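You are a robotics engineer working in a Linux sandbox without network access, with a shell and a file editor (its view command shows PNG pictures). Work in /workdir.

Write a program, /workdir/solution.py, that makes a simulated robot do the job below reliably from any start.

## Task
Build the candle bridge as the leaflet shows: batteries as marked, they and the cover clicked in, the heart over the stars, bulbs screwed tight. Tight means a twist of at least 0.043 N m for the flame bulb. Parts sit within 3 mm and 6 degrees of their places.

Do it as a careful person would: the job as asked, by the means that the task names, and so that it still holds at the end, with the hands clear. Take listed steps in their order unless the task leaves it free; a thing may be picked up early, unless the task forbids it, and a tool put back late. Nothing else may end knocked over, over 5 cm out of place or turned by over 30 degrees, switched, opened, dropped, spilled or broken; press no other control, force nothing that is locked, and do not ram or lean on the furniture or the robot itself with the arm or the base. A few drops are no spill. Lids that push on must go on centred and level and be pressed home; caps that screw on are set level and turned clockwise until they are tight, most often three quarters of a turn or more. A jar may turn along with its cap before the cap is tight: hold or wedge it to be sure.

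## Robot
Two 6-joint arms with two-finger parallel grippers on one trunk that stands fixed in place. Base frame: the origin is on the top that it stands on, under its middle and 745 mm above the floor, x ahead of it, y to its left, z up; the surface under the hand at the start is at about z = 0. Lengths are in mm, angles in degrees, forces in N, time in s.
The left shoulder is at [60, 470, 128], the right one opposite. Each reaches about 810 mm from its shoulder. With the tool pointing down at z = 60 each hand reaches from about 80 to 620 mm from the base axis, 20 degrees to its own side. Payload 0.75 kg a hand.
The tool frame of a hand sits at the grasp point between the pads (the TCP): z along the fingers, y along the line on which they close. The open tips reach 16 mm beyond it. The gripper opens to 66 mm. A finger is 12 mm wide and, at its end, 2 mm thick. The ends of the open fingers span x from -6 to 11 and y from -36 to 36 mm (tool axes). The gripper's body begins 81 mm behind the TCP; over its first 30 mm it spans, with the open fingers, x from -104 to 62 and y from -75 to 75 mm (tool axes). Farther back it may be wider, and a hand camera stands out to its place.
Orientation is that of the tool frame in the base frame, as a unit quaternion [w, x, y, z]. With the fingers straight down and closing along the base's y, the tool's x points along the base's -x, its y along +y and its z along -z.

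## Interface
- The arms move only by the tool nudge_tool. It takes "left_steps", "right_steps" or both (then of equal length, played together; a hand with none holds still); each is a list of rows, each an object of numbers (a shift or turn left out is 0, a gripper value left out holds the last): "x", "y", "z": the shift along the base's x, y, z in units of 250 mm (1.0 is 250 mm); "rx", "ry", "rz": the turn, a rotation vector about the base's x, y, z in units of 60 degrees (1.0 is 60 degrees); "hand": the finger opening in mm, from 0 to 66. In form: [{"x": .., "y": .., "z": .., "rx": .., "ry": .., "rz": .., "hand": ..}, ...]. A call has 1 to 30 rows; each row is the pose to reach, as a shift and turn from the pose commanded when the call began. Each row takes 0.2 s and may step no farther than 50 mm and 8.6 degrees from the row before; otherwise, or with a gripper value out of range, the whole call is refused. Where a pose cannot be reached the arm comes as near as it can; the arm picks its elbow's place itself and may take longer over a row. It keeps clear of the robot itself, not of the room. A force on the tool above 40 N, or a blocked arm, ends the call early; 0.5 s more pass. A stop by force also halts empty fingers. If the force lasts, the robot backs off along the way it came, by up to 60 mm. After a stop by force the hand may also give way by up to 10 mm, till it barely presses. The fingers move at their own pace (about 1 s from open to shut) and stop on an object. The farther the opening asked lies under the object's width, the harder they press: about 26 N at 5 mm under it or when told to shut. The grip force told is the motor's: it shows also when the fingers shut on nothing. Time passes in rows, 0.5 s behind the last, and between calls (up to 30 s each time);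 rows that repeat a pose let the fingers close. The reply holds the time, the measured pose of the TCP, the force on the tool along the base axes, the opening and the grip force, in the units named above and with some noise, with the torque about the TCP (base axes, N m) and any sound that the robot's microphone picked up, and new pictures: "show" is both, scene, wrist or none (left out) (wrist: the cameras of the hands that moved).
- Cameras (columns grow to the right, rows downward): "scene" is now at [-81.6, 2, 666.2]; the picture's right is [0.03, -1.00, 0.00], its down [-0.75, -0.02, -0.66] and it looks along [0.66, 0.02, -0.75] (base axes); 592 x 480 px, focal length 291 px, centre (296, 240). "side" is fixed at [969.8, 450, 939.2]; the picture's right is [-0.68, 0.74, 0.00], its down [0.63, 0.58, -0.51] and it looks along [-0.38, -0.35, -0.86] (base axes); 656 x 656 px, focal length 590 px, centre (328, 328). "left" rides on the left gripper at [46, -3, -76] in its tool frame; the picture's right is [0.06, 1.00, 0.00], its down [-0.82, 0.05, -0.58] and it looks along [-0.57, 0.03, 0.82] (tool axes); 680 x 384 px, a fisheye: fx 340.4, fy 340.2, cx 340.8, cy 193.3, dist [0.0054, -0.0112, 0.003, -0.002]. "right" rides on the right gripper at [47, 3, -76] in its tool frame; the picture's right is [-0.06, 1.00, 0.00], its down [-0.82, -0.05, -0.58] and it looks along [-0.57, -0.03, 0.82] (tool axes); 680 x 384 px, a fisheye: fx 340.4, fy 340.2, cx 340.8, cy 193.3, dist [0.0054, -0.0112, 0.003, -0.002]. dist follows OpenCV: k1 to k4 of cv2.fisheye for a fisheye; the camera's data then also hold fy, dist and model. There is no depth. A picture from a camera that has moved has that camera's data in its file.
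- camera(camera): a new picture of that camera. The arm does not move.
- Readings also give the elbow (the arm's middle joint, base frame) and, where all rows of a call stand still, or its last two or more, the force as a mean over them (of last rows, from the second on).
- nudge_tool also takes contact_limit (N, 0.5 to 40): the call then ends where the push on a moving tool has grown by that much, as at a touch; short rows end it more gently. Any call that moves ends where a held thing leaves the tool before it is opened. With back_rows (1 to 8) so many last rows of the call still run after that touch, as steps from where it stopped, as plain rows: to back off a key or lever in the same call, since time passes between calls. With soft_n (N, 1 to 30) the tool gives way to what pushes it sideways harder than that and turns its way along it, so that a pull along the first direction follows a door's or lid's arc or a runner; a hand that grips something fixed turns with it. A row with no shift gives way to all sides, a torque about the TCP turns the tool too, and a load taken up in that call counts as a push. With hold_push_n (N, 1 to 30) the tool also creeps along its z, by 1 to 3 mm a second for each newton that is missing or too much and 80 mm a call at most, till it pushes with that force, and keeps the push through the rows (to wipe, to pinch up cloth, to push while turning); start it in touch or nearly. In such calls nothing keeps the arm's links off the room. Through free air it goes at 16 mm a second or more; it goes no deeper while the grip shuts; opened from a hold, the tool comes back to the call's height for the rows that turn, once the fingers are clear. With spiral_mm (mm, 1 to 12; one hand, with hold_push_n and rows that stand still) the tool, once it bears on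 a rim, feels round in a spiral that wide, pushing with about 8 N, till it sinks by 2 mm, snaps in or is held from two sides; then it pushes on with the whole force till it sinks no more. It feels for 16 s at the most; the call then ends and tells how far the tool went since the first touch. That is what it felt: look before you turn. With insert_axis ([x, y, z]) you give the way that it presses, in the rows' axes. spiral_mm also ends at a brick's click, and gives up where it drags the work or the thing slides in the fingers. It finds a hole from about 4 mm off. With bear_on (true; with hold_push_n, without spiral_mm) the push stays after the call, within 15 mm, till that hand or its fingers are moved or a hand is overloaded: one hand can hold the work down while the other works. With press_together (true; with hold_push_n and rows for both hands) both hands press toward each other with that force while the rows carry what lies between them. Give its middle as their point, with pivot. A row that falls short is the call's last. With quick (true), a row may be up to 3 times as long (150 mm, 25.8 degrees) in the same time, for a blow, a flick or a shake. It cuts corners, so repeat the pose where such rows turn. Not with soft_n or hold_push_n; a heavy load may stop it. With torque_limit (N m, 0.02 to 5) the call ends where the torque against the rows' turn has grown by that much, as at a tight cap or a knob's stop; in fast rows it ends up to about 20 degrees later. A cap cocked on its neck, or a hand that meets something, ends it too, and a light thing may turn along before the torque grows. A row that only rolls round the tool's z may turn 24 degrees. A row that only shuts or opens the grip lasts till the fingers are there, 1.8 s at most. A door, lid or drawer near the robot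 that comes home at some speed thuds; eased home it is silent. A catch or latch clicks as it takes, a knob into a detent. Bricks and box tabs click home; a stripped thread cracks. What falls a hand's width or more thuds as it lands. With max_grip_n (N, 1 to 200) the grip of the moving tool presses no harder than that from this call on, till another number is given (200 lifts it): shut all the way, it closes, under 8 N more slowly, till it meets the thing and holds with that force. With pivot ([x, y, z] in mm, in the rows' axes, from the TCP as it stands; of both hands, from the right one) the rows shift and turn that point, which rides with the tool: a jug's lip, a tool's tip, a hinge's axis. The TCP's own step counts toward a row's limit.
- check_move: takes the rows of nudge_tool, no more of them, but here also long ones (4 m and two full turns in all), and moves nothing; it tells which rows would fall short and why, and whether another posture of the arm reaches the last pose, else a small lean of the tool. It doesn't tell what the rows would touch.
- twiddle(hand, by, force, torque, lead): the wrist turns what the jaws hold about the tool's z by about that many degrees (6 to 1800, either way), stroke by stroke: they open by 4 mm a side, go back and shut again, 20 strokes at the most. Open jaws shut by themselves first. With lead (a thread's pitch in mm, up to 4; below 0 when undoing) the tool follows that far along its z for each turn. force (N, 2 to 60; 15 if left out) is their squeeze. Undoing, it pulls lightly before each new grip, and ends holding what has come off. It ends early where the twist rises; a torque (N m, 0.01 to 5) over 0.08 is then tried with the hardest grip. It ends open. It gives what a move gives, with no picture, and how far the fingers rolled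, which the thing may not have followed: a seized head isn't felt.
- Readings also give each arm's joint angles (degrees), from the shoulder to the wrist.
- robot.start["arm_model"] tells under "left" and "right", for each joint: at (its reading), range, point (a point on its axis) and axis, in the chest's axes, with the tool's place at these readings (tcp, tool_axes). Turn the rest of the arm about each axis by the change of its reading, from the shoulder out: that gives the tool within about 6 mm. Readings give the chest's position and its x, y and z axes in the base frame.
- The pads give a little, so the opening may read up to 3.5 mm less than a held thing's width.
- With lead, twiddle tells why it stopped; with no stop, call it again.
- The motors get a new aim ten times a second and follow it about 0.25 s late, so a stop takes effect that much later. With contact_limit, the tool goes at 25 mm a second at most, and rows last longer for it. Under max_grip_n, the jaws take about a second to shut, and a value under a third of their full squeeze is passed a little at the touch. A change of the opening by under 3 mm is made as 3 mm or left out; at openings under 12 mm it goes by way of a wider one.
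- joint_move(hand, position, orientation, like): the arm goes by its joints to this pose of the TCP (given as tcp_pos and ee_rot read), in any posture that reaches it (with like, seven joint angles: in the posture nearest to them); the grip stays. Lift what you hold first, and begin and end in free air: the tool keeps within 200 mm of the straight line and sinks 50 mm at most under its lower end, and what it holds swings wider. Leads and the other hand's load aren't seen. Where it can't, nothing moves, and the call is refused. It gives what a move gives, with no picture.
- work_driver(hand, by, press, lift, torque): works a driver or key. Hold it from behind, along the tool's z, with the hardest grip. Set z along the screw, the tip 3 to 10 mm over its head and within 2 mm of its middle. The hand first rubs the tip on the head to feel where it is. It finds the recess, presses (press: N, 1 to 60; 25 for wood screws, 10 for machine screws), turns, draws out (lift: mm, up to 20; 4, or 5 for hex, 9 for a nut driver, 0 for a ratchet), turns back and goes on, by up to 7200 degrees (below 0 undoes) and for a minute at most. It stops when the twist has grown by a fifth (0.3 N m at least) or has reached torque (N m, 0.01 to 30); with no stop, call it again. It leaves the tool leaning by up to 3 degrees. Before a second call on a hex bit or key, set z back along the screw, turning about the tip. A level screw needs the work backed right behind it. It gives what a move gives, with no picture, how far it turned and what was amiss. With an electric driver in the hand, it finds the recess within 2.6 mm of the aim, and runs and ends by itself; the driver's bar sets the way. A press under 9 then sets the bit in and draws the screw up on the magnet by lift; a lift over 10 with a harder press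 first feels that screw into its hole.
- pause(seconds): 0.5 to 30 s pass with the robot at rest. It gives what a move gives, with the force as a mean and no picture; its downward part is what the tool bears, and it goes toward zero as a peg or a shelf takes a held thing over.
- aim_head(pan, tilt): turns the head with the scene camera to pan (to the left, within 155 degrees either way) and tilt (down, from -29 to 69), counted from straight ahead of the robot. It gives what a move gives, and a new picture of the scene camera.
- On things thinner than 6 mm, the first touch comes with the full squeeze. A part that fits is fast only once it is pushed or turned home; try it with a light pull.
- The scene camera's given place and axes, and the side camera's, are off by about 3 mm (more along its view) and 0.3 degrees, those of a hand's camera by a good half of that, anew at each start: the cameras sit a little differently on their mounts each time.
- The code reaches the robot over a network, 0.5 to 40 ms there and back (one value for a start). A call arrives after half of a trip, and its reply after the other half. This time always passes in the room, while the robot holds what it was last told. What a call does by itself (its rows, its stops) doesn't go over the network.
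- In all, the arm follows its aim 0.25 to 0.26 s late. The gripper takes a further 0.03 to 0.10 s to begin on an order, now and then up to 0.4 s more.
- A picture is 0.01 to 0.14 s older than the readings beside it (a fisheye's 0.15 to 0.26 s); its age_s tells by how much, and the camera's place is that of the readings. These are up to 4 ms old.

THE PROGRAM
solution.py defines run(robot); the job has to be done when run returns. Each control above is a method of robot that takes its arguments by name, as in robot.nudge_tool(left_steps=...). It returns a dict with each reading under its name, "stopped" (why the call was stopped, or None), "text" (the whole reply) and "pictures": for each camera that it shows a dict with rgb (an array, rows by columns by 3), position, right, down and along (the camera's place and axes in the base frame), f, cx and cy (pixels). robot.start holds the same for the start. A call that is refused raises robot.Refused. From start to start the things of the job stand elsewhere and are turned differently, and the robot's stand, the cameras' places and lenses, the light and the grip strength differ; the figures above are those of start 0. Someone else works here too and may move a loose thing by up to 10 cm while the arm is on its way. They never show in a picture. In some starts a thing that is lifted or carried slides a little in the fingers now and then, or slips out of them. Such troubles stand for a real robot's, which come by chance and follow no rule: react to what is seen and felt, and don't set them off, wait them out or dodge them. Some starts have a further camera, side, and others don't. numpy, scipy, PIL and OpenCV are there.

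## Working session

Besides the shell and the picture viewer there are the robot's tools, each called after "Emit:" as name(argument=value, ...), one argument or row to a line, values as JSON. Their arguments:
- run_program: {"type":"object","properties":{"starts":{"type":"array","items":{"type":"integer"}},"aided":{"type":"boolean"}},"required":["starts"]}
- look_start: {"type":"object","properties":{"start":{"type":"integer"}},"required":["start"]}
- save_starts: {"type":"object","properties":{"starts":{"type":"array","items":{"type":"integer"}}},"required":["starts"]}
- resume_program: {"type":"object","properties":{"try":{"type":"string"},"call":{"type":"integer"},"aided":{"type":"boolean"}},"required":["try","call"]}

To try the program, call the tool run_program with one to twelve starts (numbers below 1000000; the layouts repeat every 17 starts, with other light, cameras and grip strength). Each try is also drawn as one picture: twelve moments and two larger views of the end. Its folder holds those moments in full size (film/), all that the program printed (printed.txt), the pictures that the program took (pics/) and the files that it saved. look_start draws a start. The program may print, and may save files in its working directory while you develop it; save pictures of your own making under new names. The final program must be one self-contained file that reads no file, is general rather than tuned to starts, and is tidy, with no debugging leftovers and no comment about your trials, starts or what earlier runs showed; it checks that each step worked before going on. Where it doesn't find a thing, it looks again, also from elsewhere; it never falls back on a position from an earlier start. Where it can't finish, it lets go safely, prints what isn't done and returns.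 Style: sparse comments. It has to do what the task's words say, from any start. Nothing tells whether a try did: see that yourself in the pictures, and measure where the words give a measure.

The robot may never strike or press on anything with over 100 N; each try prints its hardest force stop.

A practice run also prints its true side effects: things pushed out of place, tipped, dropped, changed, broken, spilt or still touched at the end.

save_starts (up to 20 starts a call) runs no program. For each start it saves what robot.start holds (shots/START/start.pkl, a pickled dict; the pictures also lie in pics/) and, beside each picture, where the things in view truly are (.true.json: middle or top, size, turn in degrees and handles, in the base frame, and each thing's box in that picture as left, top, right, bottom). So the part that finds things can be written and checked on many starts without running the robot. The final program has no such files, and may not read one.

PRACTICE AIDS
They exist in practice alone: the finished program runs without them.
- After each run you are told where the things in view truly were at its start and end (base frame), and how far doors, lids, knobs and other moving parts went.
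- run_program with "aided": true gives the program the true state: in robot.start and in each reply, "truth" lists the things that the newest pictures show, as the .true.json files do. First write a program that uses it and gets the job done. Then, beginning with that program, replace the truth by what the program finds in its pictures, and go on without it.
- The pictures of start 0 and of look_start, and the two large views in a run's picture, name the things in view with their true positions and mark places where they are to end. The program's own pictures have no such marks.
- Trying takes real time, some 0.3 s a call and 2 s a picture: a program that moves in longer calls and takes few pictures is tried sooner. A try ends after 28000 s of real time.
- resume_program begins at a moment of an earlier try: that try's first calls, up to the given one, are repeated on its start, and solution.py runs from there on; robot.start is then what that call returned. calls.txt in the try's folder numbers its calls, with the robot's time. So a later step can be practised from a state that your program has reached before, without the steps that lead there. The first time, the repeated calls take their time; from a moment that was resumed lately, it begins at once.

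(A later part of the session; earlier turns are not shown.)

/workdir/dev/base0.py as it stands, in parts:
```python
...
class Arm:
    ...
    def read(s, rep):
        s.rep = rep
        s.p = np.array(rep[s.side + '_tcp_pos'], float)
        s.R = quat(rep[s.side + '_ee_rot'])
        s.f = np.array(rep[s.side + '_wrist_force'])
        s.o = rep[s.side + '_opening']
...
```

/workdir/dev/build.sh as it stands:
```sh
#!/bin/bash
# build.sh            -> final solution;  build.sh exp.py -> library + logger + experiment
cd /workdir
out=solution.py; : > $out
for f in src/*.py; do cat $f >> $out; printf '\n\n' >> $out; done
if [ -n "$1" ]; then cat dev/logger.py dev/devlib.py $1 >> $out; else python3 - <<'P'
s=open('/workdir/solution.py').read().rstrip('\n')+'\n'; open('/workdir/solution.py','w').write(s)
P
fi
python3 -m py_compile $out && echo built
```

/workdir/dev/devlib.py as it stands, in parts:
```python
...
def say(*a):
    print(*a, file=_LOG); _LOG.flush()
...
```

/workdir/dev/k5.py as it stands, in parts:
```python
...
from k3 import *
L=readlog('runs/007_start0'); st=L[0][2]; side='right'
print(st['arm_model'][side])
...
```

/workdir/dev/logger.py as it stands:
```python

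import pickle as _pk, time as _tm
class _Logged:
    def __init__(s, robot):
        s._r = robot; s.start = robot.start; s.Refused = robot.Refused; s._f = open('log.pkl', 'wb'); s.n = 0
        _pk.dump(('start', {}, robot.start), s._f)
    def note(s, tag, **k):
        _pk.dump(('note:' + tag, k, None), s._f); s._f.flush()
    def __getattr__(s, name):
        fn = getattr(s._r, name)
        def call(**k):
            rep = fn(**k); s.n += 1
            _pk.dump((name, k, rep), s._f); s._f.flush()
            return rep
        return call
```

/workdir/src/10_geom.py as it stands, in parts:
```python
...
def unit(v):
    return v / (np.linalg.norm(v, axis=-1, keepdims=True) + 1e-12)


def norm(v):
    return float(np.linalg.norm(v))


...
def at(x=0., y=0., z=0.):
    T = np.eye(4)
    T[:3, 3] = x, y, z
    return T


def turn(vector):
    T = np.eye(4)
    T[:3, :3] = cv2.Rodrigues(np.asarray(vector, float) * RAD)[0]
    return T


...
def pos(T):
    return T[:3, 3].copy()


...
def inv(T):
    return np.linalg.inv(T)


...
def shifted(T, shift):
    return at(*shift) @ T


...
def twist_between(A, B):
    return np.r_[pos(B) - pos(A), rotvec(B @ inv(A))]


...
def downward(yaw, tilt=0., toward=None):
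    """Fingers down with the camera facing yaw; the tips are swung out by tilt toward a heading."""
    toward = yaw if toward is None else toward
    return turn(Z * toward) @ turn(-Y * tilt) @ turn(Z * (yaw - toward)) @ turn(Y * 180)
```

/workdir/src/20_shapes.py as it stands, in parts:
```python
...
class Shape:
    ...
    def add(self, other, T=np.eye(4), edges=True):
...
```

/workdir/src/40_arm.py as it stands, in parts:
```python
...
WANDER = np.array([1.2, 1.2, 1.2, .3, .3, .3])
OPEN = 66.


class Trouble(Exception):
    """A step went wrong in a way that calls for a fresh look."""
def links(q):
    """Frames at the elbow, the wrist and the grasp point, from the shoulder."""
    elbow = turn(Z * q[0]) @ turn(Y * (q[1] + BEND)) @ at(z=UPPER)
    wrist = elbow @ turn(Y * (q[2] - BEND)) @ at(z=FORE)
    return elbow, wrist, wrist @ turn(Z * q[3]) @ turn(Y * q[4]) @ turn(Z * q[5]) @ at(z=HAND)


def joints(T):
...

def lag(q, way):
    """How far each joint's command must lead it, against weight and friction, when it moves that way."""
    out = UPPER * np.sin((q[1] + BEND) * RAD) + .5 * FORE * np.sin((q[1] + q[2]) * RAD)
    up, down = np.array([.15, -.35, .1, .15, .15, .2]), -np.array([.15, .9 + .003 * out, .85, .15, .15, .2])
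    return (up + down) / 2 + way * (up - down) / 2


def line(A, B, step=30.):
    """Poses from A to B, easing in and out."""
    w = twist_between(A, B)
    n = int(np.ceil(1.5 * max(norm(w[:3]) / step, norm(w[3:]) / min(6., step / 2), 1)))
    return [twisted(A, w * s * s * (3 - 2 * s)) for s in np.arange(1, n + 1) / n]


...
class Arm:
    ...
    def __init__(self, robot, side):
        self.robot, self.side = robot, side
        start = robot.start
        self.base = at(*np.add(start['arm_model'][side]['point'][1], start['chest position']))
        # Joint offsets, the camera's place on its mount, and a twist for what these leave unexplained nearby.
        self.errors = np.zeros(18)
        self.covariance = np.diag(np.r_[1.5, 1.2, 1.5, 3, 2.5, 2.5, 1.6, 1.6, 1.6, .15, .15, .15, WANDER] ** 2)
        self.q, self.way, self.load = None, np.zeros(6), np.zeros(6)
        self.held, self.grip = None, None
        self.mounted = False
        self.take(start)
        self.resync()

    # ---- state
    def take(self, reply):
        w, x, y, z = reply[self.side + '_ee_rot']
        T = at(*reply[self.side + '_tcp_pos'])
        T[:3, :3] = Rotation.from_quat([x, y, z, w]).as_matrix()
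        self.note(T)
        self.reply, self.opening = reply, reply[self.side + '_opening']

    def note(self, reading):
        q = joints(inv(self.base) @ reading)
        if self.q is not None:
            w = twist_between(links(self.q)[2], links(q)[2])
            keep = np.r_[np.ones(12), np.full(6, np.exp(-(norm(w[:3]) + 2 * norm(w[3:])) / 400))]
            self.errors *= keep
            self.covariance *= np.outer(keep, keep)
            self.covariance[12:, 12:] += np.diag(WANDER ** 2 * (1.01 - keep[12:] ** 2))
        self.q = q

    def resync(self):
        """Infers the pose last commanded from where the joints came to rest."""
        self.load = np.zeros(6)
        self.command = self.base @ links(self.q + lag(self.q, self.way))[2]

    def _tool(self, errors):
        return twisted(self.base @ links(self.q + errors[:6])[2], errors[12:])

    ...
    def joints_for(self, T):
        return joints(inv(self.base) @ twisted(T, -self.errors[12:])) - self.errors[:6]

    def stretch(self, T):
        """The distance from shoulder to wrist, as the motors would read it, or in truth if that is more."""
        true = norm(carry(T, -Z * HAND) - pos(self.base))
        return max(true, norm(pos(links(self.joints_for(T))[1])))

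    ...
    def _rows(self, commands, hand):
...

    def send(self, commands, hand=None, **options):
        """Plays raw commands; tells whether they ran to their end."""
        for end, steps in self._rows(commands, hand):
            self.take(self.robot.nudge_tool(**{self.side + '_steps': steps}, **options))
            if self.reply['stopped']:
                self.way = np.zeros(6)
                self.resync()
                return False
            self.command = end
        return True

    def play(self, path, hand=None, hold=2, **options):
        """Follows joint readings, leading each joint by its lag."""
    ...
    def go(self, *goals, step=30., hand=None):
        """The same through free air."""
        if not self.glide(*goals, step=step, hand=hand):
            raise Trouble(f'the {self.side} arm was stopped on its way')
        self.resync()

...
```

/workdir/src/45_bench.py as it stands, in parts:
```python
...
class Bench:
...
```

```bash
cd /workdir; sed -i "s#runs/007_start0#'+sys.argv[1]+'#" dev/k7.py; python3 dev/k7.py runs/008_start0 | sed 's/  */ /g; s/-0\. /0 /g; s/0\. /0 /g; s/-0\.\]/0]/g'
```

```text
2 dqc [0 0 0 0 0 0.] dq [0 0 0 0 0 0.] lag [-0.05 -0.64 -0.41 0.36 -0.55 -0.21]
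3 dqc [ 0 0 0.2 0 0 0 ] dq [ 0 0.11 0.01 -0.01 -0.38 -0.06] lag [-0.05 -0.75 -0.22 0.36 -0.17 -0.15]
4 dqc [ 0 0 0.2 0 0 0 ] dq [ 0.02 -0.03 0.59 0.06 -0.22 0 ] lag [-0.07 -0.72 -0.6 0.3 0.06 -0.15]
5 dqc [ 0 0 0.2 0 0 0 ] dq [-0.01 0.01 0.01 0.11 0.03 0 ] lag [-0.06 -0.73 -0.42 0.2 0.03 -0.15]
6 dqc [0 0 0.2 0 0 0 ] dq [-0.01 0.02 0.02 0 0 -0.01] lag [-0.06 -0.74 -0.24 0.2 0.03 -0.15]
7 dqc [ 0 0 0.2 0 0 0 ] dq [ 0 0.28 -0.45 -0.05 0.59 0.23] lag [-0.06 -1.02 0.41 0.25 -0.56 -0.37]
8 dqc [ 0 0 0.2 0 0 0 ] dq [-0.01 -0.05 0.44 0.05 -0.18 0 ] lag [-0.05 -0.98 0.17 0.2 -0.38 -0.38]
9 dqc [ 0 0 0.2 0 0 0 ] dq [-0.01 -0.01 1. 0.01 -0.71 -0.2 ] lag [-0.04 -0.97 -0.62 0.2 0.33 -0.17]
10 dqc [ 0 0 0.2 0 0 0 ] dq [-0.01 -0.04 1.19 0.05 -0.41 0.12] lag [-0.03 -0.93 -1.61 0.14 0.74 -0.29]
11 dqc [0 0 0.2 0 0 0 ] dq [ 0.02 -0.03 0.23 -0.05 -0.01 -0.26] lag [-0.05 -0.9 -1.65 0.2 0.75 -0.03]
12 dqc [ 0 0 0.2 0 0 0 ] dq [ 0 -0.01 -0.08 0.23 0.33 -0.25] lag [-0.05 -0.89 -1.37 -0.03 0.42 0.22]
13 dqc [ 0 0 0.2 0 0 0 ] dq [-0.03 0.02 -0.43 0.04 0.33 0.18] lag [-0.02 -0.91 -0.74 -0.07 0.09 0.05]
14 dqc [0 0 0.2 0 0 0 ] dq [-0.01 -0.03 0.14 -0.06 -0.1 0.2 ] lag [-0.01 -0.88 -0.68 -0.01 0.19 -0.16]
15 dqc [ 0 0 0.2 0 0 0 ] dq [ 0.02 0 0.27 -0.09 -0.14 -0.07] lag [-0.02 -0.87 -0.75 0.09 0.33 -0.09]
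16 dqc [ 0 0 0.2 0 0 0 ] dq [ 0.01 0 0.29 0 -0.02 -0.01] lag [-0.04 -0.87 -0.85 0.08 0.35 -0.07]
17 dqc [ 0 0 0.2 0 0 0 ] dq [-0.01 -0.03 0.29 -0.11 -0.05 0.21] lag [-0.03 -0.84 -0.94 0.2 0.4 -0.28]
18 dqc [ 0 0 0.2 0 0 0 ] dq [-0.01 0 0.09 0 0.15 -0.01] lag [-0.02 -0.84 -0.84 0.2 0.25 -0.27]
19 dqc [ 0 0 0.2 0 0 0 ] dq [-0.01 0.04 0.03 0.05 0.23 -0.12] lag [-0.01 -0.88 -0.67 0.15 0.02 -0.16]
20 dqc [ 0 0 0.2 0 0 0 ] dq [ 0.02 -0.03 0.17 0.01 -0.2 0.12] lag [-0.03 -0.85 -0.64 0.15 0.22 -0.28]
21 dqc [0 0 0.2 0 0 0 ] dq [-0.01 0 0.5 0.05 -0.01 0.28] lag [-0.02 -0.85 -0.94 0.1 0.23 -0.55]
22 dqc [ 0 0 0.2 0 0 0 ] dq [ 0.02 0.01 -0.7 -0.1 0.58 -0.44] lag [-0.04 -0.86 -0.04 0.2 -0.35 -0.11]
23 dqc [0 0 0.2 0 0 0 ] dq [-0.01 0.04 0.32 0.18 -0.3 0.1 ] lag [-0.02 -0.89 -0.16 0.02 -0.04 -0.21]
24 dqc [ 0 0 -0.2 0 0 0 ] dq [-0.01 0.05 -0.13 0 0.09 -0.12] lag [-0.02 -0.94 -0.23 0.02 -0.14 -0.09]
25 dqc [0 0 -0.2 0 0 0 ] dq [ 0.01 -0.01 0.02 -0.17 -0.16 0.18] lag [-0.03 -0.93 -0.45 0.19 0.02 -0.27]
26 dqc [ 0 0 -0.2 0 0 0 ] dq [-0.02 -0.03 0.48 0.1 -0.48 -0.24] lag [0 -0.9 -1.13 0.1 0.5 -0.03]
27 dqc [ 0 0 -0.2 0 0 0 ] dq [0 0.01 -0.01 0.06 -0.13 0.12] lag [0 -0.92 -1.31 0.03 0.63 -0.16]
28 dqc [ 0 0 -0.2 0 0 0 ] dq [ 0 0.01 -0.06 0 0.04 0 ] lag [0 -0.93 -1.45 0.03 0.59 -0.16]
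29 dqc [0 0 -0.2 0 0 0 ] dq [ 0.01 -0.01 -0.14 -0.05 0.02 0.13] lag [-0.01 -0.92 -1.51 0.09 0.57 -0.3 ]
30 dqc [ 0 0 -0.2 0 0 0 ] dq [ 0.04 0.02 -0.4 -0.12 0.03 0.15] lag [-0.05 -0.94 -1.32 0.2 0.53 -0.45]
31 dqc [ 0 0 -0.2 0 0 0 ] dq [-0.03 0.01 -0.79 0.22 0.5 -0.3 ] lag [-0.01 -0.94 -0.72 -0.01 0.04 -0.15]
32 dqc [ 0 0 -0.2 0 0 0 ] dq [ 0.01 -0.06 1.53 -0.03 -1.09 -0.38] lag [-0.03 -0.88 -2.45 0.02 1.13 0.23]
33 dqc [ 0 0 -0.2 0 0 0 ] dq [ 0.02 0.03 -1.41 -0.28 0.81 0.5 ] lag [-0.05 -0.91 -1.24 0.3 0.31 -0.27]
34 dqc [ 0 0 -0.2 0 0 0 ] dq [-0.01 0 -0.59 0.21 0.29 0.04] lag [-0.04 -0.91 -0.85 0.09 0.02 -0.31]
35 dqc [0 0 -0.2 0 0 0 ] dq [-0.03 -0.01 -0.03 0 -0.18 -0.23] lag [-0.01 -0.9 -1.02 0.08 0.21 -0.08]
36 dqc [ 0.05 0 0 0 0 0 ] dq [-0.01 -0.01 0.07 0.09 -0.19 0.16] lag [ 0.04 -0.89 -1.09 0 0.4 -0.24]
37 dqc [ 0.05 0 0 0 0 0 ] dq [ 0.02 -0.01 0.36 -0.18 -0.31 -0.54] lag [ 0.08 -0.88 -1.45 0.18 0.71 0.29]
38 dqc [0.05 0 0 0 0 0 ] dq [-0.01 0.04 -0.45 0.2 0.66 0.38] lag [ 0.14 -0.92 -1. -0.02 0.05 -0.08]
39 dqc [ 0.05 0 0 0 0 0 ] dq [ 0.01 -0.03 0.14 -0.01 -0.4 -0.02] lag [ 0.18 -0.88 -1.14 -0.02 0.45 -0.06]
40 dqc [ 0.05 0 0 0 0 0 ] dq [ 0.02 -0.01 -0.01 0.01 0.13 0.02] lag [ 0.21 -0.87 -1.13 -0.02 0.33 -0.08]
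41 dqc [ 0.05 0 0 0 0 0 ] dq [ 0.1 -0.04 0.99 -0.1 -0.72 -0.32] lag [ 0.16 -0.84 -2.12 0.08 1.04 0.24]
42 dqc [ 0.05 0 0 0 0 0 ] dq [ 0.1 0.04 -1.6 -0.08 1.05 0.74] lag [ 0.11 -0.87 -0.52 0.16 -0.01 -0.51]
43 dqc [ 0.05 0 0 0 0 0 ] dq [ 0.03 0.04 -0.07 -0.11 0.05 -0.14] lag [ 0.13 -0.91 -0.44 0.27 -0.06 -0.37]
44 dqc [-0.05 0 0 0 0 0 ] dq [-0.04 0.04 -0.63 -0.01 0.49 0.09] lag [ 0.12 -0.95 0.19 0.27 -0.55 -0.46]
45 dqc [-0.05 0 0 0 0 0 ] dq [ 0.02 -0.01 0.51 0.01 -0.41 -0.19] lag [ 0.05 -0.94 -0.32 0.26 -0.15 -0.27]
46 dqc [-0.05 0 0 0 0 0 ] dq [ 0.02 -0.09 1.22 0.07 -0.88 -0.29] lag [-0.03 -0.86 -1.54 0.19 0.74 0.02]
47 dqc [-0.05 0 0 0 0 0 ] dq [-0.05 0.02 -0.19 0.2 0.41 0.06] lag [-0.03 -0.87 -1.35 -0.01 0.33 -0.04]
48 dqc [-0.05 0 0 0 0 0 ] dq [0 -0.02 -0.02 0 -0.01 0.13] lag [-0.08 -0.86 -1.33 -0.01 0.34 -0.17]
49 dqc [-0.05 0 0 0 0 0 ] dq [ 0.01 -0.01 0.02 -0.04 -0.27 0.02] lag [-0.14 -0.85 -1.35 0.03 0.61 -0.19]
50 dqc [-0.05 0 0 0 0 0 ] dq [-0.06 0.01 -0.5 -0.05 0.5 -0.23] lag [-0.13 -0.86 -0.85 0.08 0.11 0.03]
51 dqc [-0.05 0 0 0 0 0 ] dq [-0.02 -0.03 0.18 0 -0.2 0.23] lag [-0.16 -0.83 -1.03 0.08 0.31 -0.2 ]
52 dqc [-0.05 0 0 0 0 0 ] dq [-0.01 -0.01 0.03 0.05 -0.07 -0.1 ] lag [-0.21 -0.82 -1.06 0.03 0.38 -0.09]
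53 dqc [-0.05 0 0 0 0 0 ] dq [-0.02 0.11 -1.02 -0.18 0.76 0.5 ] lag [-0.24 -0.93 -0.04 0.21 -0.39 -0.59]
54 dqc [0 0.2 0 0 0 0 ] dq [-0.04 0.2 -0.11 0.07 -0.01 -0.42] lag [-0.2 -0.93 0.06 0.14 -0.38 -0.17]
55 dqc [ 0 0.2 0 0 0 0 ] dq [-0.09 0 0.19 0.18 -0.31 -0.18] lag [-0.1 -0.73 -0.13 -0.04 -0.06 0.01]
56 dqc [ 0 0.2 0 0 0 0 ] dq [-0.01 0.06 0.82 -0.12 -0.62 0.05] lag [-0.1 -0.6 -0.95 0.08 0.56 -0.04]
57 dqc [0 0.2 0 0 0 0 ] dq [ 0.01 0.49 -0.83 0.01 0.79 0.15] lag [-0.1 -0.89 -0.12 0.07 -0.24 -0.19]
58 dqc [ 0 0.2 0 0 0 0 ] dq [-0.02 -0.01 0.41 0.05 -0.59 -0.12] lag [-0.08 -0.68 -0.53 0.02 0.35 -0.07]
59 dqc [ 0 0.2 0 0 0 0 ] dq [-0.07 0.47 -0.59 0.04 0.66 -0.11] lag [-0.01 -0.95 0.05 -0.02 -0.31 0.04]
60 dqc [ 0 0.2 0 0 0 0 ] dq [0 0.05 1.1 -0.15 -0.76 0.19] lag [-0.01 -0.8 -1.04 0.12 0.45 -0.15]
61 dqc [ 0 0.2 0 0 0 0 ] dq [-0.01 0.02 -0.14 0.06 0.31 0.14] lag [ 0 -0.62 -0.91 0.07 0.15 -0.3 ]
62 dqc [ 0 0.2 0 0 0 0 ] dq [-0.01 -0.02 0.55 0 -0.31 -0.23] lag [ 0.01 -0.4 -1.46 0.07 0.45 -0.06]
63 dqc [ 0 0.2 0 0 0 0 ] dq [-0.01 0.03 -0.3 0 0.14 0.02] lag [ 0.02 -0.24 -1.17 0.07 0.31 -0.08]
64 dqc [0 0.2 0 0 0 0 ] dq [ 0 -0.03 0.93 0.07 -0.63 -0.31] lag [ 0.02 0 -2.1 0 0.94 0.23]
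65 dqc [ 0 0.2 0 0 0 0 ] dq [ 0.01 0.08 0.03 0.05 -0.14 -0.1 ] lag [ 0.01 0.12 -2.13 -0.05 1.07 0.33]
66 dqc [ 0 -0.2 0 0 0 0 ] dq [ 0.02 0.14 -0.78 -0.01 0.56 0.53] lag [-0.01 -0.22 -1.35 -0.04 0.51 -0.19]
67 dqc [ 0 -0.2 0 0 0 0 ] dq [0 0.03 -0.23 -0.06 0.16 -0.05] lag [-0.01 -0.46 -1.12 0.01 0.35 -0.14]
68 dqc [0 -0.2 0 0 0 0 ] dq [-0.02 0.26 -1.18 -0.07 0.69 0.18] lag [ 0.01 -0.92 0.06 0.09 -0.34 -0.33]
69 dqc [ 0 -0.2 0 0 0 0 ] dq [0 -0.08 0.61 -0.1 -0.47 0.02] lag [ 0.02 -1.04 -0.55 0.19 0.13 -0.34]
70 dqc [0 -0.2 0 0 0 0 ] dq [ 0.03 0.01 0.58 0.01 -0.31 0.01] lag [-0.01 -1.26 -1.13 0.19 0.44 -0.35]
71 dqc [ 0 -0.2 0 0 0 0 ] dq [0 0 -0.9 -0.01 0.7 -0.09] lag [-0.01 -1.45 -0.23 0.2 -0.26 -0.26]
72 dqc [0 -0.2 0 0 0 0 ] dq [ 0 -0.05 0.58 0 -0.6 -0.11] lag [-0.01 -1.6 -0.81 0.2 0.34 -0.15]
73 dqc [ 0 -0.2 0 0 0 0 ] dq [0 0 0.02 0.16 -0.03 -0.01] lag [0 -1.8 -0.84 0.04 0.37 -0.14]
74 dqc [ 0 -0.2 0 0 0 0 ] dq [ 0.01 -0.06 -0.34 -0.05 0.31 0.23] lag [-0.01 -1.94 -0.5 0.09 0.06 -0.37]
75 dqc [ 0 -0.2 0 0 0 0 ] dq [-0.01 -0.01 -0.21 0.06 0.18 -0.29] lag [-0.01 -2.13 -0.29 0.04 -0.12 -0.08]
76 dqc [0 -0.2 0 0 0 0 ] dq [ 0.02 -0.16 0.05 -0.1 -0.06 0.32] lag [-0.02 -2.16 -0.33 0.14 -0.06 -0.39]
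77 dqc [ 0 -0.2 0 0 0 0 ] dq [-0.02 -0.11 0 -0.01 0.1 0.13] lag [0 -2.25 -0.33 0.15 -0.16 -0.53]
78 dqc [ 0 0 0 0 0.1 0 ] dq [ 0 -0.07 0.01 -0.06 0.1 -0.07] lag [0 -2.18 -0.35 0.21 -0.16 -0.46]
79 dqc [ 0 0 0 0 0.1 0 ] dq [0 -0.03 -0.02 0.02 0.01 -0.36] lag [0 -2.16 -0.33 0.19 -0.07 -0.1 ]
80 dqc [ 0 0 0 0 0.1 0 ] dq [-0.01 -0.03 0.01 0.2 0.11 0.02] lag [ 0.01 -2.13 -0.34 -0.01 -0.08 -0.12]
81 dqc [ 0 0 0 0 0.1 0 ] dq [ 0.03 -0.39 0.97 -0.02 -0.63 -0.34] lag [-0.02 -1.75 -1.31 0.01 0.65 0.23]
82 dqc [ 0 0 0 0 0.1 0 ] dq [ 0.01 0.01 -0.56 -0.18 0.53 0.52] lag [-0.03 -1.75 -0.76 0.19 0.21 -0.29]
83 dqc [ 0 0 0 0 0.1 0 ] dq [0 0.05 -1.39 0 0.88 0 ] lag [-0.03 -1.8 0.63 0.19 -0.57 -0.29]
84 dqc [ 0 0 0 0 -0.1 0 ] dq [ 0 -0.07 0.58 0 -0.49 -0.11] lag [-0.03 -1.73 0.06 0.19 -0.18 -0.19]
85 dqc [ 0 0 0 0 -0.1 0 ] dq [-0.02 0.01 0.36 -0.01 -0.13 0.19] lag [-0.01 -1.74 -0.3 0.2 -0.15 -0.38]
86 dqc [ 0 0 0 0 -0.1 0 ] dq [ 0.01 -0.09 0.61 0.06 -0.7 -0.2 ] lag [-0.02 -1.65 -0.92 0.14 0.45 -0.17]
87 dqc [ 0 0 0 0 -0.1 0 ] dq [0 0.01 -0.17 0.06 0.1 0.13] lag [-0.02 -1.66 -0.75 0.08 0.24 -0.31]
88 dqc [ 0 0 0 0 -0.1 0 ] dq [0 0 -0.6 -0.12 0.34 0.16] lag [-0.02 -1.67 -0.15 0.2 -0.2 -0.47]
89 dqc [ 0 0 0 0 -0.1 0 ] dq [-0.01 -0.02 -0.22 0 0.26 -0.33] lag [-0.01 -1.65 0.07 0.2 -0.56 -0.14]
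90 dqc [0 0 0 0 -0.1 0 ] dq [ 0.01 -0.02 0.28 -0.06 -0.49 0.32] lag [-0.02 -1.63 -0.21 0.26 -0.17 -0.46]
91 dqc [ 0 0 0 0 -0.1 0 ] dq [-0.02 -0.05 1.05 0.18 -0.77 -0.26] lag [0 -1.58 -1.26 0.09 0.5 -0.2 ]
92 dqc [ 0 0 0 0.1 0 0 ] dq [ 0.04 -0.09 0.46 0.06 -0.28 -0.02] lag [-0.04 -1.5 -1.72 0.13 0.78 -0.17]
93 dqc [ 0 0 0 0.1 0 0 ] dq [ 0.01 -0.03 -0.01 0.04 0.04 0.26] lag [-0.05 -1.47 -1.71 0.19 0.74 -0.43]
94 dqc [ 0 0 0 0.1 0 0 ] dq [-0.02 -0.06 0.1 0.24 0.02 -0.35] lag [-0.02 -1.4 -1.81 0.05 0.72 -0.08]
95 dqc [0 0 0 0.1 0 0 ] dq [ 0.02 -0.23 0.62 0.05 -0.4 -0.3 ] lag [-0.04 -1.17 -2.43 0.09 1.12 0.23]
96 dqc [ 0 0 0 0.1 0 0 ] dq [-0.01 -0.03 0.02 0.04 -0.07 0.21] lag [-0.03 -1.14 -2.45 0.15 1.2 0.02]
97 dqc [ 0 0 0 -0.1 0 0 ] dq [-0.02 0 -0.48 -0.06 0.31 0.08] lag [0 -1.14 -1.96 0.11 0.89 -0.06]
98 dqc [ 0 0 0 -0.1 0 0 ] dq [ 0.01 0 -0.93 -0.11 0.64 0.1 ] lag [-0.01 -1.14 -1.03 0.12 0.25 -0.17]
99 dqc [ 0 0 0 -0.1 0 0 ] dq [ 0.01 -0.01 0.3 0.01 -0.29 -0.12] lag [-0.02 -1.13 -1.33 0.02 0.54 -0.05]
100 dqc [0 0 0 -0.1 0 0 ] dq [-0.01 -0.04 0.03 0.01 0 -0.25] lag [-0.01 -1.09 -1.37 -0.1 0.53 0.2 ]
101 dqc [ 0 0 0 -0.1 0 0 ] dq [-0.01 0.04 -0.13 -0.4 0.22 0.48] lag [0 -1.13 -1.23 0.2 0.31 -0.28]
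102 dqc [ 0 0 0 -0.1 0 0 ] dq [ 0.02 -0.04 0.01 -0.05 -0.03 -0.12] lag [-0.02 -1.09 -1.25 0.15 0.34 -0.16]
103 dqc [0 0 0 0 0 0.15] dq [-0.02 -0.01 -0.01 0.04 0 0 ] lag [0 -1.08 -1.24 0.1 0.34 -0.01]
104 dqc [0 0 0 0 0 0.15] dq [-0.01 0 -0.06 0 0.05 0 ] lag [ 0.01 -1.08 -1.17 0.1 0.3 0.14]
105 dqc [0 0 0 0 0 0.15] dq [ 0.02 -0.02 -0.01 -0.05 0.01 0.01] lag [-0.01 -1.06 -1.17 0.16 0.29 0.28]
106 dqc [0 0 0 0 0 0.15] dq [ 0.02 0 -0.43 0.06 0.34 0.32] lag [-0.03 -1.06 -0.74 0.1 -0.05 0.11]
107 dqc [0 0 0 0 0 0.15] dq [-0.01 0 -0.01 0 0 0 ] lag [-0.03 -1.06 -0.73 0.1 -0.04 0.27]
108 dqc [0 0 0 0 0 0.15] dq [0 0 0 0 0 0.] lag [-0.03 -1.06 -0.73 0.1 -0.04 0.42]
109 dqc [ 0 0 0 0 0 0.15] dq [-0.02 -0.03 0.5 0.04 -0.45 0.08] lag [0 -1.03 -1.22 0.06 0.41 0.49]
110 dqc [0 0 0 0 0 0.15] dq [ 0 0 -0.02 -0.01 -0.01 0.09] lag [-0.01 -1.03 -1.21 0.06 0.42 0.54]
111 dqc [0 0 0 0 0 0.15] dq [ 0 -0.02 0 -0.01 0 0.44] lag [-0.01 -1.01 -1.21 0.07 0.42 0.25]
112 dqc [0 0 0 0 0 0.15] dq [ 0 -0.02 0.03 0 -0.01 0 ] lag [-0.01 -0.99 -1.23 0.07 0.44 0.4 ]
113 dqc [0 0 0 0 0 0.15] dq [0 0 0 0 0 0.] lag [-0.01 -0.99 -1.23 0.07 0.44 0.55]
114 dqc [0 0 0 0 0 0.15] dq [ 0 -0.01 -0.02 -0.01 0.06 0.31] lag [-0.01 -0.98 -1.21 0.08 0.38 0.39]
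115 dqc [ 0 0 0 0 0 0.15] dq [-0.03 0.05 -0.08 0.07 0 -0.01] lag [ 0.02 -1.03 -1.13 0.01 0.38 0.55]
116 dqc [0 0 0 0 0 0.15] dq [-0.01 -0.01 0 0.03 0 0.37] lag [ 0.03 -1.02 -1.12 -0.02 0.38 0.33]
```

```bash
cd /workdir; cat > dev/x2.py <<'E'
def run(robot):
    robot = _Logged(robot); b = Bench(robot); arm = b.right
    b.left.go(at(310, 500, 300) @ downward(0), step=45.)
    def jm(T):
        q = Rotation.from_matrix(T[:3, :3]).as_quat()
        r = robot.joint_move(hand='right', position=pos(T).tolist(), orientation=[q[3], *q[:3]]); arm.take(r); arm.command = T
    rng = np.random.default_rng(0)
    for T0 in (at(445, 0, 130) @ downward(93, 18), at(445, -40, 90) @ downward(60, 10), at(450, -220, 130) @ downward(0)):
        jm(T0); say('pose', arm.stretch(T0))
        side = unit(np.cross(Z, pos(T0) - pos(arm.base)))
        for step in (1.5, 3, 6):
            E = []
            for k in range(8):
                T = shifted(T0, rng.normal(size=3) * 1.5)
                hs = np.arange(18, -.1, -step)
                arm.send([shifted(T, Z * 18 + side * 5)] * 2 + [shifted(T, Z * h + side * max(0, h - 6) * 5 / 12) for h in hs] + [T] * 2)
                e = twist_between(T, arm.pose); E.append([e[:3] @ side, e[:3] @ np.cross(side, Z), e[2], *e[3:]])
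            say(step, np.mean(E, 0).round(2).tolist(), np.std(E, 0).round(2).tolist())
E
dev/build.sh dev/x2.py
```

```text
built
```

Emit:
run_program(
  starts=[0],
)

```text
start 0: the program ran to its end; ended at 218 s after 76 calls; force stops 0; side effects: none; picture: runs/009_start0/film.png
truly, at the start (base frame, mm): candle plinth middle [472.0, 70.0, 21.0], turned 94.0 degrees; stepped arch middle [475.0, -346.0, 101.0], turned -179.0 degrees; drip ring middle [590.0, 308.0, 10.0], turned 90.0 degrees; candle sleeve middle [590.0, 383.0, 37.0], turned 90.0 degrees; drip ring middle [526.0, 308.0, 10.0], turned 90.0 degrees; candle sleeve middle [526.0, 383.0, 37.0], turned 90.0 degrees; drip ring middle [462.0, 309.0, 10.0], turned 90.0 degrees; candle sleeve middle [462.0, 384.0, 37.0], turned 90.0 degrees; drip ring middle [398.0, 309.0, 10.0], turned 90.0 degrees; candle sleeve middle [398.0, 384.0, 37.0], turned 90.0 degrees; drip ring middle [334.0, 309.0, 10.0], turned 90.0 degrees; candle sleeve middle [334.0, 384.0, 37.0], turned 90.0 degrees; blue battery middle [589.0, -185.0, 17.0], turned 91.0 degrees; blue battery middle [519.0, -185.0, 17.0], turned 91.0 degrees; blue battery middle [449.0, -186.0, 17.0], turned 91.0 degrees; battery cover middle [474.0, -269.0, 15.0], turned -179.0 degrees
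truly, at the end (base frame, mm): candle plinth middle [472.0, 70.0, 21.0], turned 94.0 degrees; stepped arch middle [475.0, -346.0, 101.0], turned -179.0 degrees; drip ring middle [590.0, 308.0, 10.0], turned 90.0 degrees; candle sleeve middle [590.0, 383.0, 37.0], turned 90.0 degrees; drip ring middle [526.0, 308.0, 10.0], turned 90.0 degrees; candle sleeve middle [526.0, 383.0, 37.0], turned 90.0 degrees; drip ring middle [462.0, 309.0, 10.0], turned 90.0 degrees; candle sleeve middle [462.0, 384.0, 37.0], turned 90.0 degrees; drip ring middle [398.0, 309.0, 10.0], turned 90.0 degrees; candle sleeve middle [398.0, 384.0, 37.0], turned 90.0 degrees; drip ring middle [334.0, 309.0, 10.0], turned 90.0 degrees; candle sleeve middle [334.0, 384.0, 37.0], turned 90.0 degrees; blue battery middle [589.0, -185.0, 17.0], turned 91.0 degrees; blue battery middle [519.0, -185.0, 17.0], turned 91.0 degrees; blue battery middle [449.0, -186.0, 17.0], turned 91.0 degrees; battery cover middle [474.0, -269.0, 15.0], turned -179.0 degrees
```

```bash
cd /workdir; cat runs/009_start0/notes.txt; python3 dev/k7.py runs/009_start0 | sed 's/.*lag//' | paste - - - | sed 's/  */ /g'
```

```text
pose 595.3395182980948
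1.5 [0.73, -1.39, -23.11, -1.91, 1.6, -0.04] [0.56, 0.42, 2.48, 0.16, 0.12, 0.07]
3 [1.3, -1.54, -23.87, -1.96, 1.66, -0.06] [0.45, 0.75, 2.36, 0.18, 0.18, 0.05]
6 [0.9, -1.43, -22.8, -1.89, 1.61, -0.05] [0.7, 0.65, 3.13, 0.23, 0.2, 0.05]
pose 566.0509770237778
1.5 [0.68, -2.1, -12.94, -1.28, 0.98, 0.04] [0.39, 0.84, 4.57, 0.34, 0.3, 0.03]
3 [1.03, -2.5, -12.47, -1.26, 0.98, 0.05] [0.51, 0.55, 3.62, 0.26, 0.24, 0.06]
6 [0.88, -1.89, -10.82, -1.09, 0.86, 0.05] [0.77, 1.12, 4.66, 0.32, 0.31, 0.03]
pose 505.41508683457397
1.5 [0.79, -1.27, -7.85, -0.73, 0.95, 0.1] [0.24, 0.42, 1.6, 0.13, 0.15, 0.04]
3 [1.1, -1.22, -7.27, -0.69, 0.92, 0.11] [0.28, 0.73, 1.85, 0.15, 0.19, 0.0]
6 [1.15, -1.22, -5.43, -0.56, 0.74, 0.09] [0.3, 0.56, 2.03, 0.17, 0.26, 0.05]
 [ 0.01 -0.54 -0.29 0.23 -0.36 -0.18]	 [-0.05 -2.18 0.8 0.21 -0.72 -0.34]	 [-0.08 -2.29 -0.32 0.21 -0.06 -0.09]
 [-0.09 -2.19 -0.39 0.19 -0.15 -0.14]	 [-0.19 -2.18 0.18 0.2 -0.41 -0.2 ]	 [-0.1 -2.46 0.61 0.19 -0.66 -0.18]
 [-0.14 -2.24 -0.01 0.2 -0.26 -0.11]	 [-0.09 -1.83 -0.02 0.13 -0.33 -0.17]	 [-0.21 -1.98 -0.65 0.22 0.07 -0.21]
 [-0.16 -1.82 -0.86 0.2 0.23 -0.02]	 [-0.18 -2.48 0.12 0.2 -0.32 -0.27]	 [-0.2 -2.4 0.36 0.19 -0.39 -0.34]
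 [-0.07 -2.21 0.03 0.19 -0.44 -0.15]	 [-0.21 -2.51 0.26 0.19 -0.45 -0.28]	 [-0.18 -1.95 0.55 0.23 -0.53 -0.32]
 [-0.17 -2.36 0.01 0.11 -0.32 -0.24]	 [-0.19 -1.5 -1.6 0.15 0.36 -0.1 ]	 [-0.1 -2.03 -0.3 0.2 -0.14 -0.09]
 [-0.07 -2.19 -0.44 0.17 -0.09 -0.12]	 [-0.05 -2.07 0.28 0.17 -0.59 -0.16]	 [-0.08 -2.23 1.06 0.23 -0.76 -0.29]
 [-0.16 -2.53 0.26 0.21 -0.45 -0.28]	 [-0.18 -1.98 0.55 0.14 -0.63 -0.33]	 [-0.25 -1.95 -0.87 0.18 0.09 -0.22]
 [-0.15 -2.19 -0.22 0.13 -0.22 -0.18]	 [ 0.29 -2.4 0.24 -0.31 -0.46 0.47]	 [-0.14 -2.04 0.55 0.15 -0.69 -0.08]
 [-0.12 -1.89 -0.45 0.15 -0.1 -0.09]	 [-0.07 -0.67 -0.13 0.16 -0.32 -0.07]	 [-0.17 -1.45 0.52 0.21 -0.73 -0.11]
 [-0.15 -1.36 0.34 0.19 -0.54 -0.09]	 [-0.11 -1.13 0.21 0.16 -0.39 -0.01]	 [-0.03 -0.78 0.1 0.11 -0.35 0.04]
 [-0.15 -1.24 -0.36 0.12 -0.21 -0.08]	 [-0.18 -1.15 -0.07 0.18 -0.36 -0.18]	 [-0.19 -1.32 0.02 0.06 -0.43 -0.16]
 [-0.09 -1.4 -0.19 0.19 -0.24 -0.08]	 [-0.09 -1.48 -0.55 0.13 -0.09 -0.03]	 [-0.2 -1.39 -0.08 0.11 -0.24 -0.06]
 [-0.09 -0.85 -0.48 0.13 -0.05 -0.03]	 [-0.2 -0.92 -0.02 0.17 -0.32 -0.16]	 [-0.11 -0.46 -0.09 0.12 -0.38 -0.08]
 [-0.08 -0.4 -0.45 0.13 -0.11 0.02]	 [-0.08 -1.25 -0.18 0.13 -0.31 -0.05]	 [-0.14 -1.13 -0.48 0.12 -0.18 -0.1 ]
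 [-0.14 -1.42 0.39 0.12 -0.48 -0.1 ]	 [-0.22 -0.88 1.01 0.1 -0.94 -0.16]	 [ 0.02 -0.73 0.43 0.13 -0.53 0.05]
 [-0.15 -1.65 -0.14 0.06 -0.25 -0.08]	 [-0.21 -1.17 -0.27 0.14 0.04 -0.15]	 [-0.06 -1.79 -0.18 0.08 0.36 0.32]
 [-0.19 -0.96 -0.26 0.09 0.11 -0.06]	 [-0.17 -1.09 -0.15 0.12 -0.19 -0.06]	 [-0.16 -0.89 -0.21 0.11 -0.22 -0.03]
 [-0.16 -0.88 -0.07 0.1 -0.23 -0.08]	 [-0.08 -0.67 -0.08 0.08 -0.27 0.02]	 [-0.13 -1.16 -0.21 0.1 -0.08 -0.07]
 [-0.12 -0.96 0.29 0.1 -0.5 -0.02]	 [-0.13 -0.52 -0.4 0.1 0. -0.03]	 [-0.17 -0.46 0.08 0.07 -0.19 -0.06]
 [-0.17 -0.81 -0.5 0.12 -0.06 -0.09]	 [-0.12 -0.74 0.11 0.08 -0.39 -0.02]	 [-0.14 -0.97 -0.21 0.1 -0.16 0.01]
 [-0.2 -1.1 0.15 0.1 -0.41 -0.09]	 [-0.25 -0.92 -0.05 0.12 -0.35 -0.18]	 [-0.17 -0.69 -0.37 0.09 -0.07 -0.07]
 [-0.19 -1.11 0.16 0.06 -0.28 -0.03]	 [-0.23 -0.47 0.12 0.1 -0.42 -0.15]	 [-0.21 -0.52 -0.02 0.09 -0.23 -0.11]
 [-0.14 -0.74 0.26 0.07 -0.35 -0.12]	 [-0.23 -1.16 -0.09 0.1 -0.25 -0.13]	 [-0.16 -0.54 -0.19 0.08 -0.3 -0.02]
 [-0.17 -0.85 -0.06 0.07 -0.29 -0.07]	 [-0.16 -0.2 -0.35 0.07 -0.1 -0.13]	 [-0.12 -0.59 -0.19 0.11 -0.15 -0.03]
```

```bash
cd /workdir
python3 - <<'E'
import re
s=open('/workdir/src/40_arm.py').read()
a=s.index('def lag(q, way)'); b=s.index('def line(')
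s=s[:a]+'''def jacobian(q):
    T = links(q)[2]
    return np.array([twist_between(T, links(q + d * 1e-3)[2]) * 1e3 for d in np.eye(6)]).T


def lag(q, way, weight=0.):
    """How far each joint's command must lead it, against weight and friction, when it moves that way."""
    elbow, wrist, tool = (pos(T) @ turn(Z * q[0])[:3, 0] for T in links(q))
    out = (elbow + wrist) / 2
    up = np.array([.17, -.5, .05, .13, .12, .15])
    down = -np.array([.17, .9 + .003 * out, .85, .13, .3, .15])
    return (up + down) / 2 + way * (up - down) / 2 - weight * jacobian(q)[2] * SOFTNESS


'''+s[b:]
s=s.replace("OPEN = 66.\n","SOFTNESS = -np.array([0, 12., 14., 40., 40., 0]) / 1000\nOPEN = 66.\n")
s=s.replace("self.base = at(*np.add(start['arm_model'][side]['point'][1], start['chest position']))","self.base = at(*np.add(start['arm_model'][side]['point'][1], np.round(start['chest position'])))\n        self.mirror = np.array([-1, 1, 1, -1, 1, -1]) if side == 'left' else np.ones(6)")
s=s.replace("self.q, self.way, self.load = None, np.zeros(6), np.zeros(6)","self.q, self.command, self.weight = None, None, 0.")
s=s.replace("        self.take(start)\n        self.resync()\n","        self.take(start)\n        self.rest()\n")
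a=s.index("        self.note(T)"); b=s.index("        if self.q is not None:")
s=s[:a]+'''        q = np.delete(reply[self.side + '_joint angles'], 2) * self.mirror
        sureness = np.array([.5, .5, .5, .9, .9, .9])
        J, miss = jacobian(q) * sureness[:, None], twist_between(self.base @ links(q)[2], T) * sureness
        q = q + np.linalg.solve(J.T @ J + np.eye(6), J.T @ miss)
'''+s[b:]
a=s.index("        self.q = q\n"); b=s.index("    def _tool(")
s=s[:a]+"        self.q, self.reply, self.opening = q, reply, reply[self.side + '_opening']\n\n"+s[b:]
a=s.index("    def send(")
s=s[:a]+'''    def _lead(self, q, way):
        return self.base @ links(q + lag(q, way, self.weight))[2]

    def rest(self):
        """Lets the arm rest where it is, with no push. This also makes its command known again."""
        self.command = self._lead(self.q, 0)
        x, y, z, w = Rotation.from_matrix(self.command[:3, :3]).as_quat().tolist()
        self.take(self.robot.joint_move(hand=self.side, position=pos(self.command).tolist(), orientation=[w, x, y, z],
                                        like=list(self.reply[self.side + '_joint angles'])))

    def send(self, commands, hand=None, **options):
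        """Plays raw commands; tells whether they ran to their end."""
        for end, steps in self._rows(commands, hand):
            self.take(self.robot.nudge_tool(**{self.side + '_steps': steps}, **options))
            if self.reply['stopped']:
                self.rest()
                return False
            self.command = end
        return True

    def glide(self, *goals, step=30., hand=None, hold=2, **options):
        """Straight lines through the goals, each joint led by its lag; the move may end in touch."""
        poses = [self.pose]
        for goal in goals:
            poses += line(poses[-1], goal, step)
        path = [self.joints_for(T) for T in poses[1:]]
        commands, last, way = [], self.q, np.zeros(6)
        for q in path:
            moves = abs(q - last) > STILL
            way, last = np.where(moves, np.sign(q - last), way), np.where(moves, q, last)
            commands.append(self._lead(q, way))
        return self.send(commands + commands[-1:] * hold, hand, **options)

    def go(self, *goals, step=30., hand=None):
        """The same through free air."""
        if not self.glide(*goals, step=step, hand=hand):
            raise Trouble(f'the {self.side} arm was stopped on its way')

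    def settle(self, T, across=.4, upright=1.5, tries=10):
        """Homes in on T through free air; joints that are in place are left idle in their play."""
        goal = self.joints_for(T)
        for _ in range(tries):
            miss = twist_between(self.pose, T)
            if norm(miss[:2]) < across and abs(miss[2]) < upright and norm(miss[3:]) < across + .15:
                return True
            need = goal - self.q
            way = np.sign(need) * (abs(need) > STILL)
            lead = joints(inv(self.base) @ self.command) - self.q
            edge = lag(goal, .85 * way, self.weight)
            lead = np.where(way * lead > way * edge, lead, edge)
            if not self.send([self.base @ links(np.where(way, goal, self.q) + lead)[2]] * 3):
                raise Trouble(f'the {self.side} arm was stopped on its way')
        return False

    def fingers(self, opening, **options):
        self.send([self.command] * 3, opening, **options)
'''
s=s.replace("SOFTNESS =","STILL = np.array([.025, .12, .12, .08, .08, .12])\nSOFTNESS =")
open('/workdir/src/40_arm.py','w').write(s)
E
sed -i 's/- weight \* jacobian(q)\[2\] \* SOFTNESS/+ weight * jacobian(q)[2] * SOFTNESS/; s/^SOFTNESS = -np/SOFTNESS = np/' src/40_arm.py
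cat > dev/x2.py <<'E'
def run(robot):
    say('can read', __import__('os').path.exists('/workdir/runs/009_start0/notes.txt'), __import__('os').getcwd())
    robot = _Logged(robot); b = Bench(robot); arm = b.right
    say(arm.reply['text'][:80], twist_between(arm.command, arm.pose))
    b.left.go(at(310, 500, 300) @ downward(0), step=45.)
    rng = np.random.default_rng(0)
    for T0 in (at(340, 110, 130) @ downward(90, 24), at(340, 0, 170) @ downward(90, 10), at(450, -220, 130) @ downward(0)):
        say('pose', arm.stretch(T0))
        for k in range(7):
            T = shifted(T0, rng.normal(size=3) * 1.5)
            arm.go(shifted(T, Z * 30 + rng.normal(size=3) * 10), T); e0 = twist_between(T, arm.pose); n = robot.n
            ok = arm.settle(T); e1 = twist_between(T, arm.pose); n = robot.n - n
            arm.glide(shifted(T, -Z * 5), step=3); e2 = twist_between(shifted(T, -Z * 5), arm.pose)
            a = arm.pose; arm.rest()
            say(e0[:3], ok, n, e1, e2[:3], 'rest', twist_between(a, arm.pose)[:3])
E
dev/build.sh dev/x2.py
```

```text
built
```

Emit:
run_program(
  starts=[0],
)

```text
start 0: the program ran to its end; ended at 259 s after 205 calls; force stops 0; side effects: none; picture: runs/010_start0/film.png
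truly, at the start (base frame, mm): candle plinth middle [472.0, 70.0, 21.0], turned 94.0 degrees; stepped arch middle [475.0, -346.0, 101.0], turned -179.0 degrees; drip ring middle [590.0, 308.0, 10.0], turned 90.0 degrees; candle sleeve middle [590.0, 383.0, 37.0], turned 90.0 degrees; drip ring middle [526.0, 308.0, 10.0], turned 90.0 degrees; candle sleeve middle [526.0, 383.0, 37.0], turned 90.0 degrees; drip ring middle [462.0, 309.0, 10.0], turned 90.0 degrees; candle sleeve middle [462.0, 384.0, 37.0], turned 90.0 degrees; drip ring middle [398.0, 309.0, 10.0], turned 90.0 degrees; candle sleeve middle [398.0, 384.0, 37.0], turned 90.0 degrees; drip ring middle [334.0, 309.0, 10.0], turned 90.0 degrees; candle sleeve middle [334.0, 384.0, 37.0], turned 90.0 degrees; blue battery middle [589.0, -185.0, 17.0], turned 91.0 degrees; blue battery middle [519.0, -185.0, 17.0], turned 91.0 degrees; blue battery middle [449.0, -186.0, 17.0], turned 91.0 degrees; battery cover middle [474.0, -269.0, 15.0], turned -179.0 degrees
truly, at the end (base frame, mm): candle plinth middle [472.0, 70.0, 21.0], turned 94.0 degrees; stepped arch middle [475.0, -346.0, 101.0], turned -179.0 degrees; drip ring middle [590.0, 308.0, 10.0], turned 90.0 degrees; candle sleeve middle [590.0, 383.0, 37.0], turned 90.0 degrees; drip ring middle [526.0, 308.0, 10.0], turned 90.0 degrees; candle sleeve middle [526.0, 383.0, 37.0], turned 90.0 degrees; drip ring middle [462.0, 309.0, 10.0], turned 90.0 degrees; candle sleeve middle [462.0, 384.0, 37.0], turned 90.0 degrees; drip ring middle [398.0, 309.0, 10.0], turned 90.0 degrees; candle sleeve middle [398.0, 384.0, 37.0], turned 90.0 degrees; drip ring middle [334.0, 309.0, 10.0], turned 90.0 degrees; candle sleeve middle [334.0, 384.0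, 37.0], turned 90.0 degrees; blue battery middle [589.0, -185.0, 17.0], turned 91.0 degrees; blue battery middle [519.0, -185.0, 17.0], turned 91.0 degrees; blue battery middle [449.0, -186.0, 17.0], turned 91.0 degrees; battery cover middle [474.0, -269.0, 15.0], turned -179.0 degrees
```

```bash
cd /workdir; cat runs/010_start0/notes.txt
```

```text
can read True /workdir/runs/010_start0
t: 1.5
left_tcp_pos: [311.0, 280.3, 311.8]
left_ee_rot: [-0.005, 0.001, 1.0, 0.0 [  0.6   1.6 -10.8  -1.2   0.7   0. ]
pose 600.9814982218189
[-1.6 -1.8 -3.8] False 10 [ 0.1 -0.5  7.2  0.2 -0.3  0.1] [-0.3 -1.5 -3.1] rest [ 0.2 -0.   0.1]
[-0.   0.6 -0.3] True 4 [ 0.4 -0.1  1.5  0.1 -0.2 -0.1] [ 0.8 -1.2 -2.4] rest [0.3 0.1 0.2]
[ 0.6 -0.6 -2.5] False 10 [-0.2  1.   4.1  0.4 -0.1 -0. ] [ 0.1  0.  -2.4] rest [ 0.3 -0.1 -0.6]
[-2.2  0.4 -4.4] False 10 [ 0.  -0.1 -0.8 -0.  -0.   0.1] [ 1.2 -0.2 -0.3] rest [-0.1 -0.6 -3.2]
[ 0.3 -2.4 -2.3] True 4 [ 0.1 -0.4  1.4 -0.1  0.   0.1] [-0.1 -0.6 -0.4] rest [ 0.7  0.3 -0.2]
[-0.7  0.8 -1.9] False 10 [ 0.4  0.2 -5.1 -0.2  0.  -0.1] [ 0.1 -0.2  0.1] rest [ 0.4 -0.5 -1.1]
[-0.  -2.  -4.5] False 10 [ 0.2 -0.2 -3.7 -0.2  0.1 -0.2] [ 0.3  0.4 -3.4] rest [ 0.1 -0.3  2.6]
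pose 570.0271689953012
[-1.2 -0.7 -1.4] True 7 [-0.1 -0.3  1.4  0.  -0.   0.1] [-0.6 -1.1 -4. ] rest [0.2 0.3 0.1]
[ 1.2 -3.6 -3.2] True 7 [-0.2 -0.2  0.7  0.   0.1 -0. ] [ 0.2 -0.2 -4.9] rest [ 0.1  0.2 -0.1]
[-2.4 -0.7  1.1] False 10 [ 0.8  0.1 -0.9  0.  -0.2  0.1] [-0.5 -0.4 -3.8] rest [0.  0.  0.1]
[ 0.1 -1.8 -0.9] True 5 [ 0.3 -0.2 -1.3  0.1 -0.  -0.2] [-0.7 -0.3 -1.4] rest [ 0.1  0.2 -0. ]
[-1.2 -0.5 -2.7] True 5 [ 0.2  0.  -1.1  0.  -0.   0. ] [ 0.2 -0.8 -1.6] rest [0.1 0.2 0. ]
[ 0.2 -0.8  0.7] False 10 [ 0.7  0.4  0.2  0.1 -0.2 -0. ] [1.  0.5 3.3] rest [ 0.1 -0.  -0. ]
[-0.7 -0.4  0.2] True 3 [-0.1 -0.3  0.5 -0.1  0.  -0.1] [ 0.  -0.6 -1.3] rest [-0.  -0.   0.2]
pose 505.335146214866
[ 0.4 -0.1  0.2] True 0 [ 0.4 -0.1  0.2  0.  -0.2  0. ] [0.2 0.2 0.8] rest [ 0.5  0.2 -0.1]
[-0.6 -1.4 -0.4] True 4 [-0.2  0.  -0.9 -0.1  0.  -0.2] [0.4 0.3 0.3] rest [0.4 0.3 0. ]
[-0.1  0.9  1.3] True 1 [ 0.  -0.1 -0.9  0.1  0.1 -0.2] [-0.5  0.4 -0.6] rest [ 0.9  0.1 -0. ]
[-1.6  0.2  1.2] True 7 [-0.  -0.   0.4 -0.1 -0.1 -0.1] [0.3 0.2 1.5] rest [ 0.4  0.4 -0.2]
[ 1.1 -0.9  0.1] False 10 [ 0.8  1.   1.6  0.3 -0.4  0.2] [ 0.4 -0.   0.3] rest [ 0.5  0.2 -0.1]
[ 1.4 -0.4  1.3] True 8 [ 0.4 -0.1  0.2 -0.  -0.1 -0.3] [-0.2 -0.2 -0.1] rest [ 0.5  0.4 -0.1]
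[0.9 1.8 1.4] True 4 [-0.3 -0.2 -0.5  0.   0.2 -0.1] [-0.9 -0.5 -1.4] rest [ 0.5  0.3 -0.1]
```

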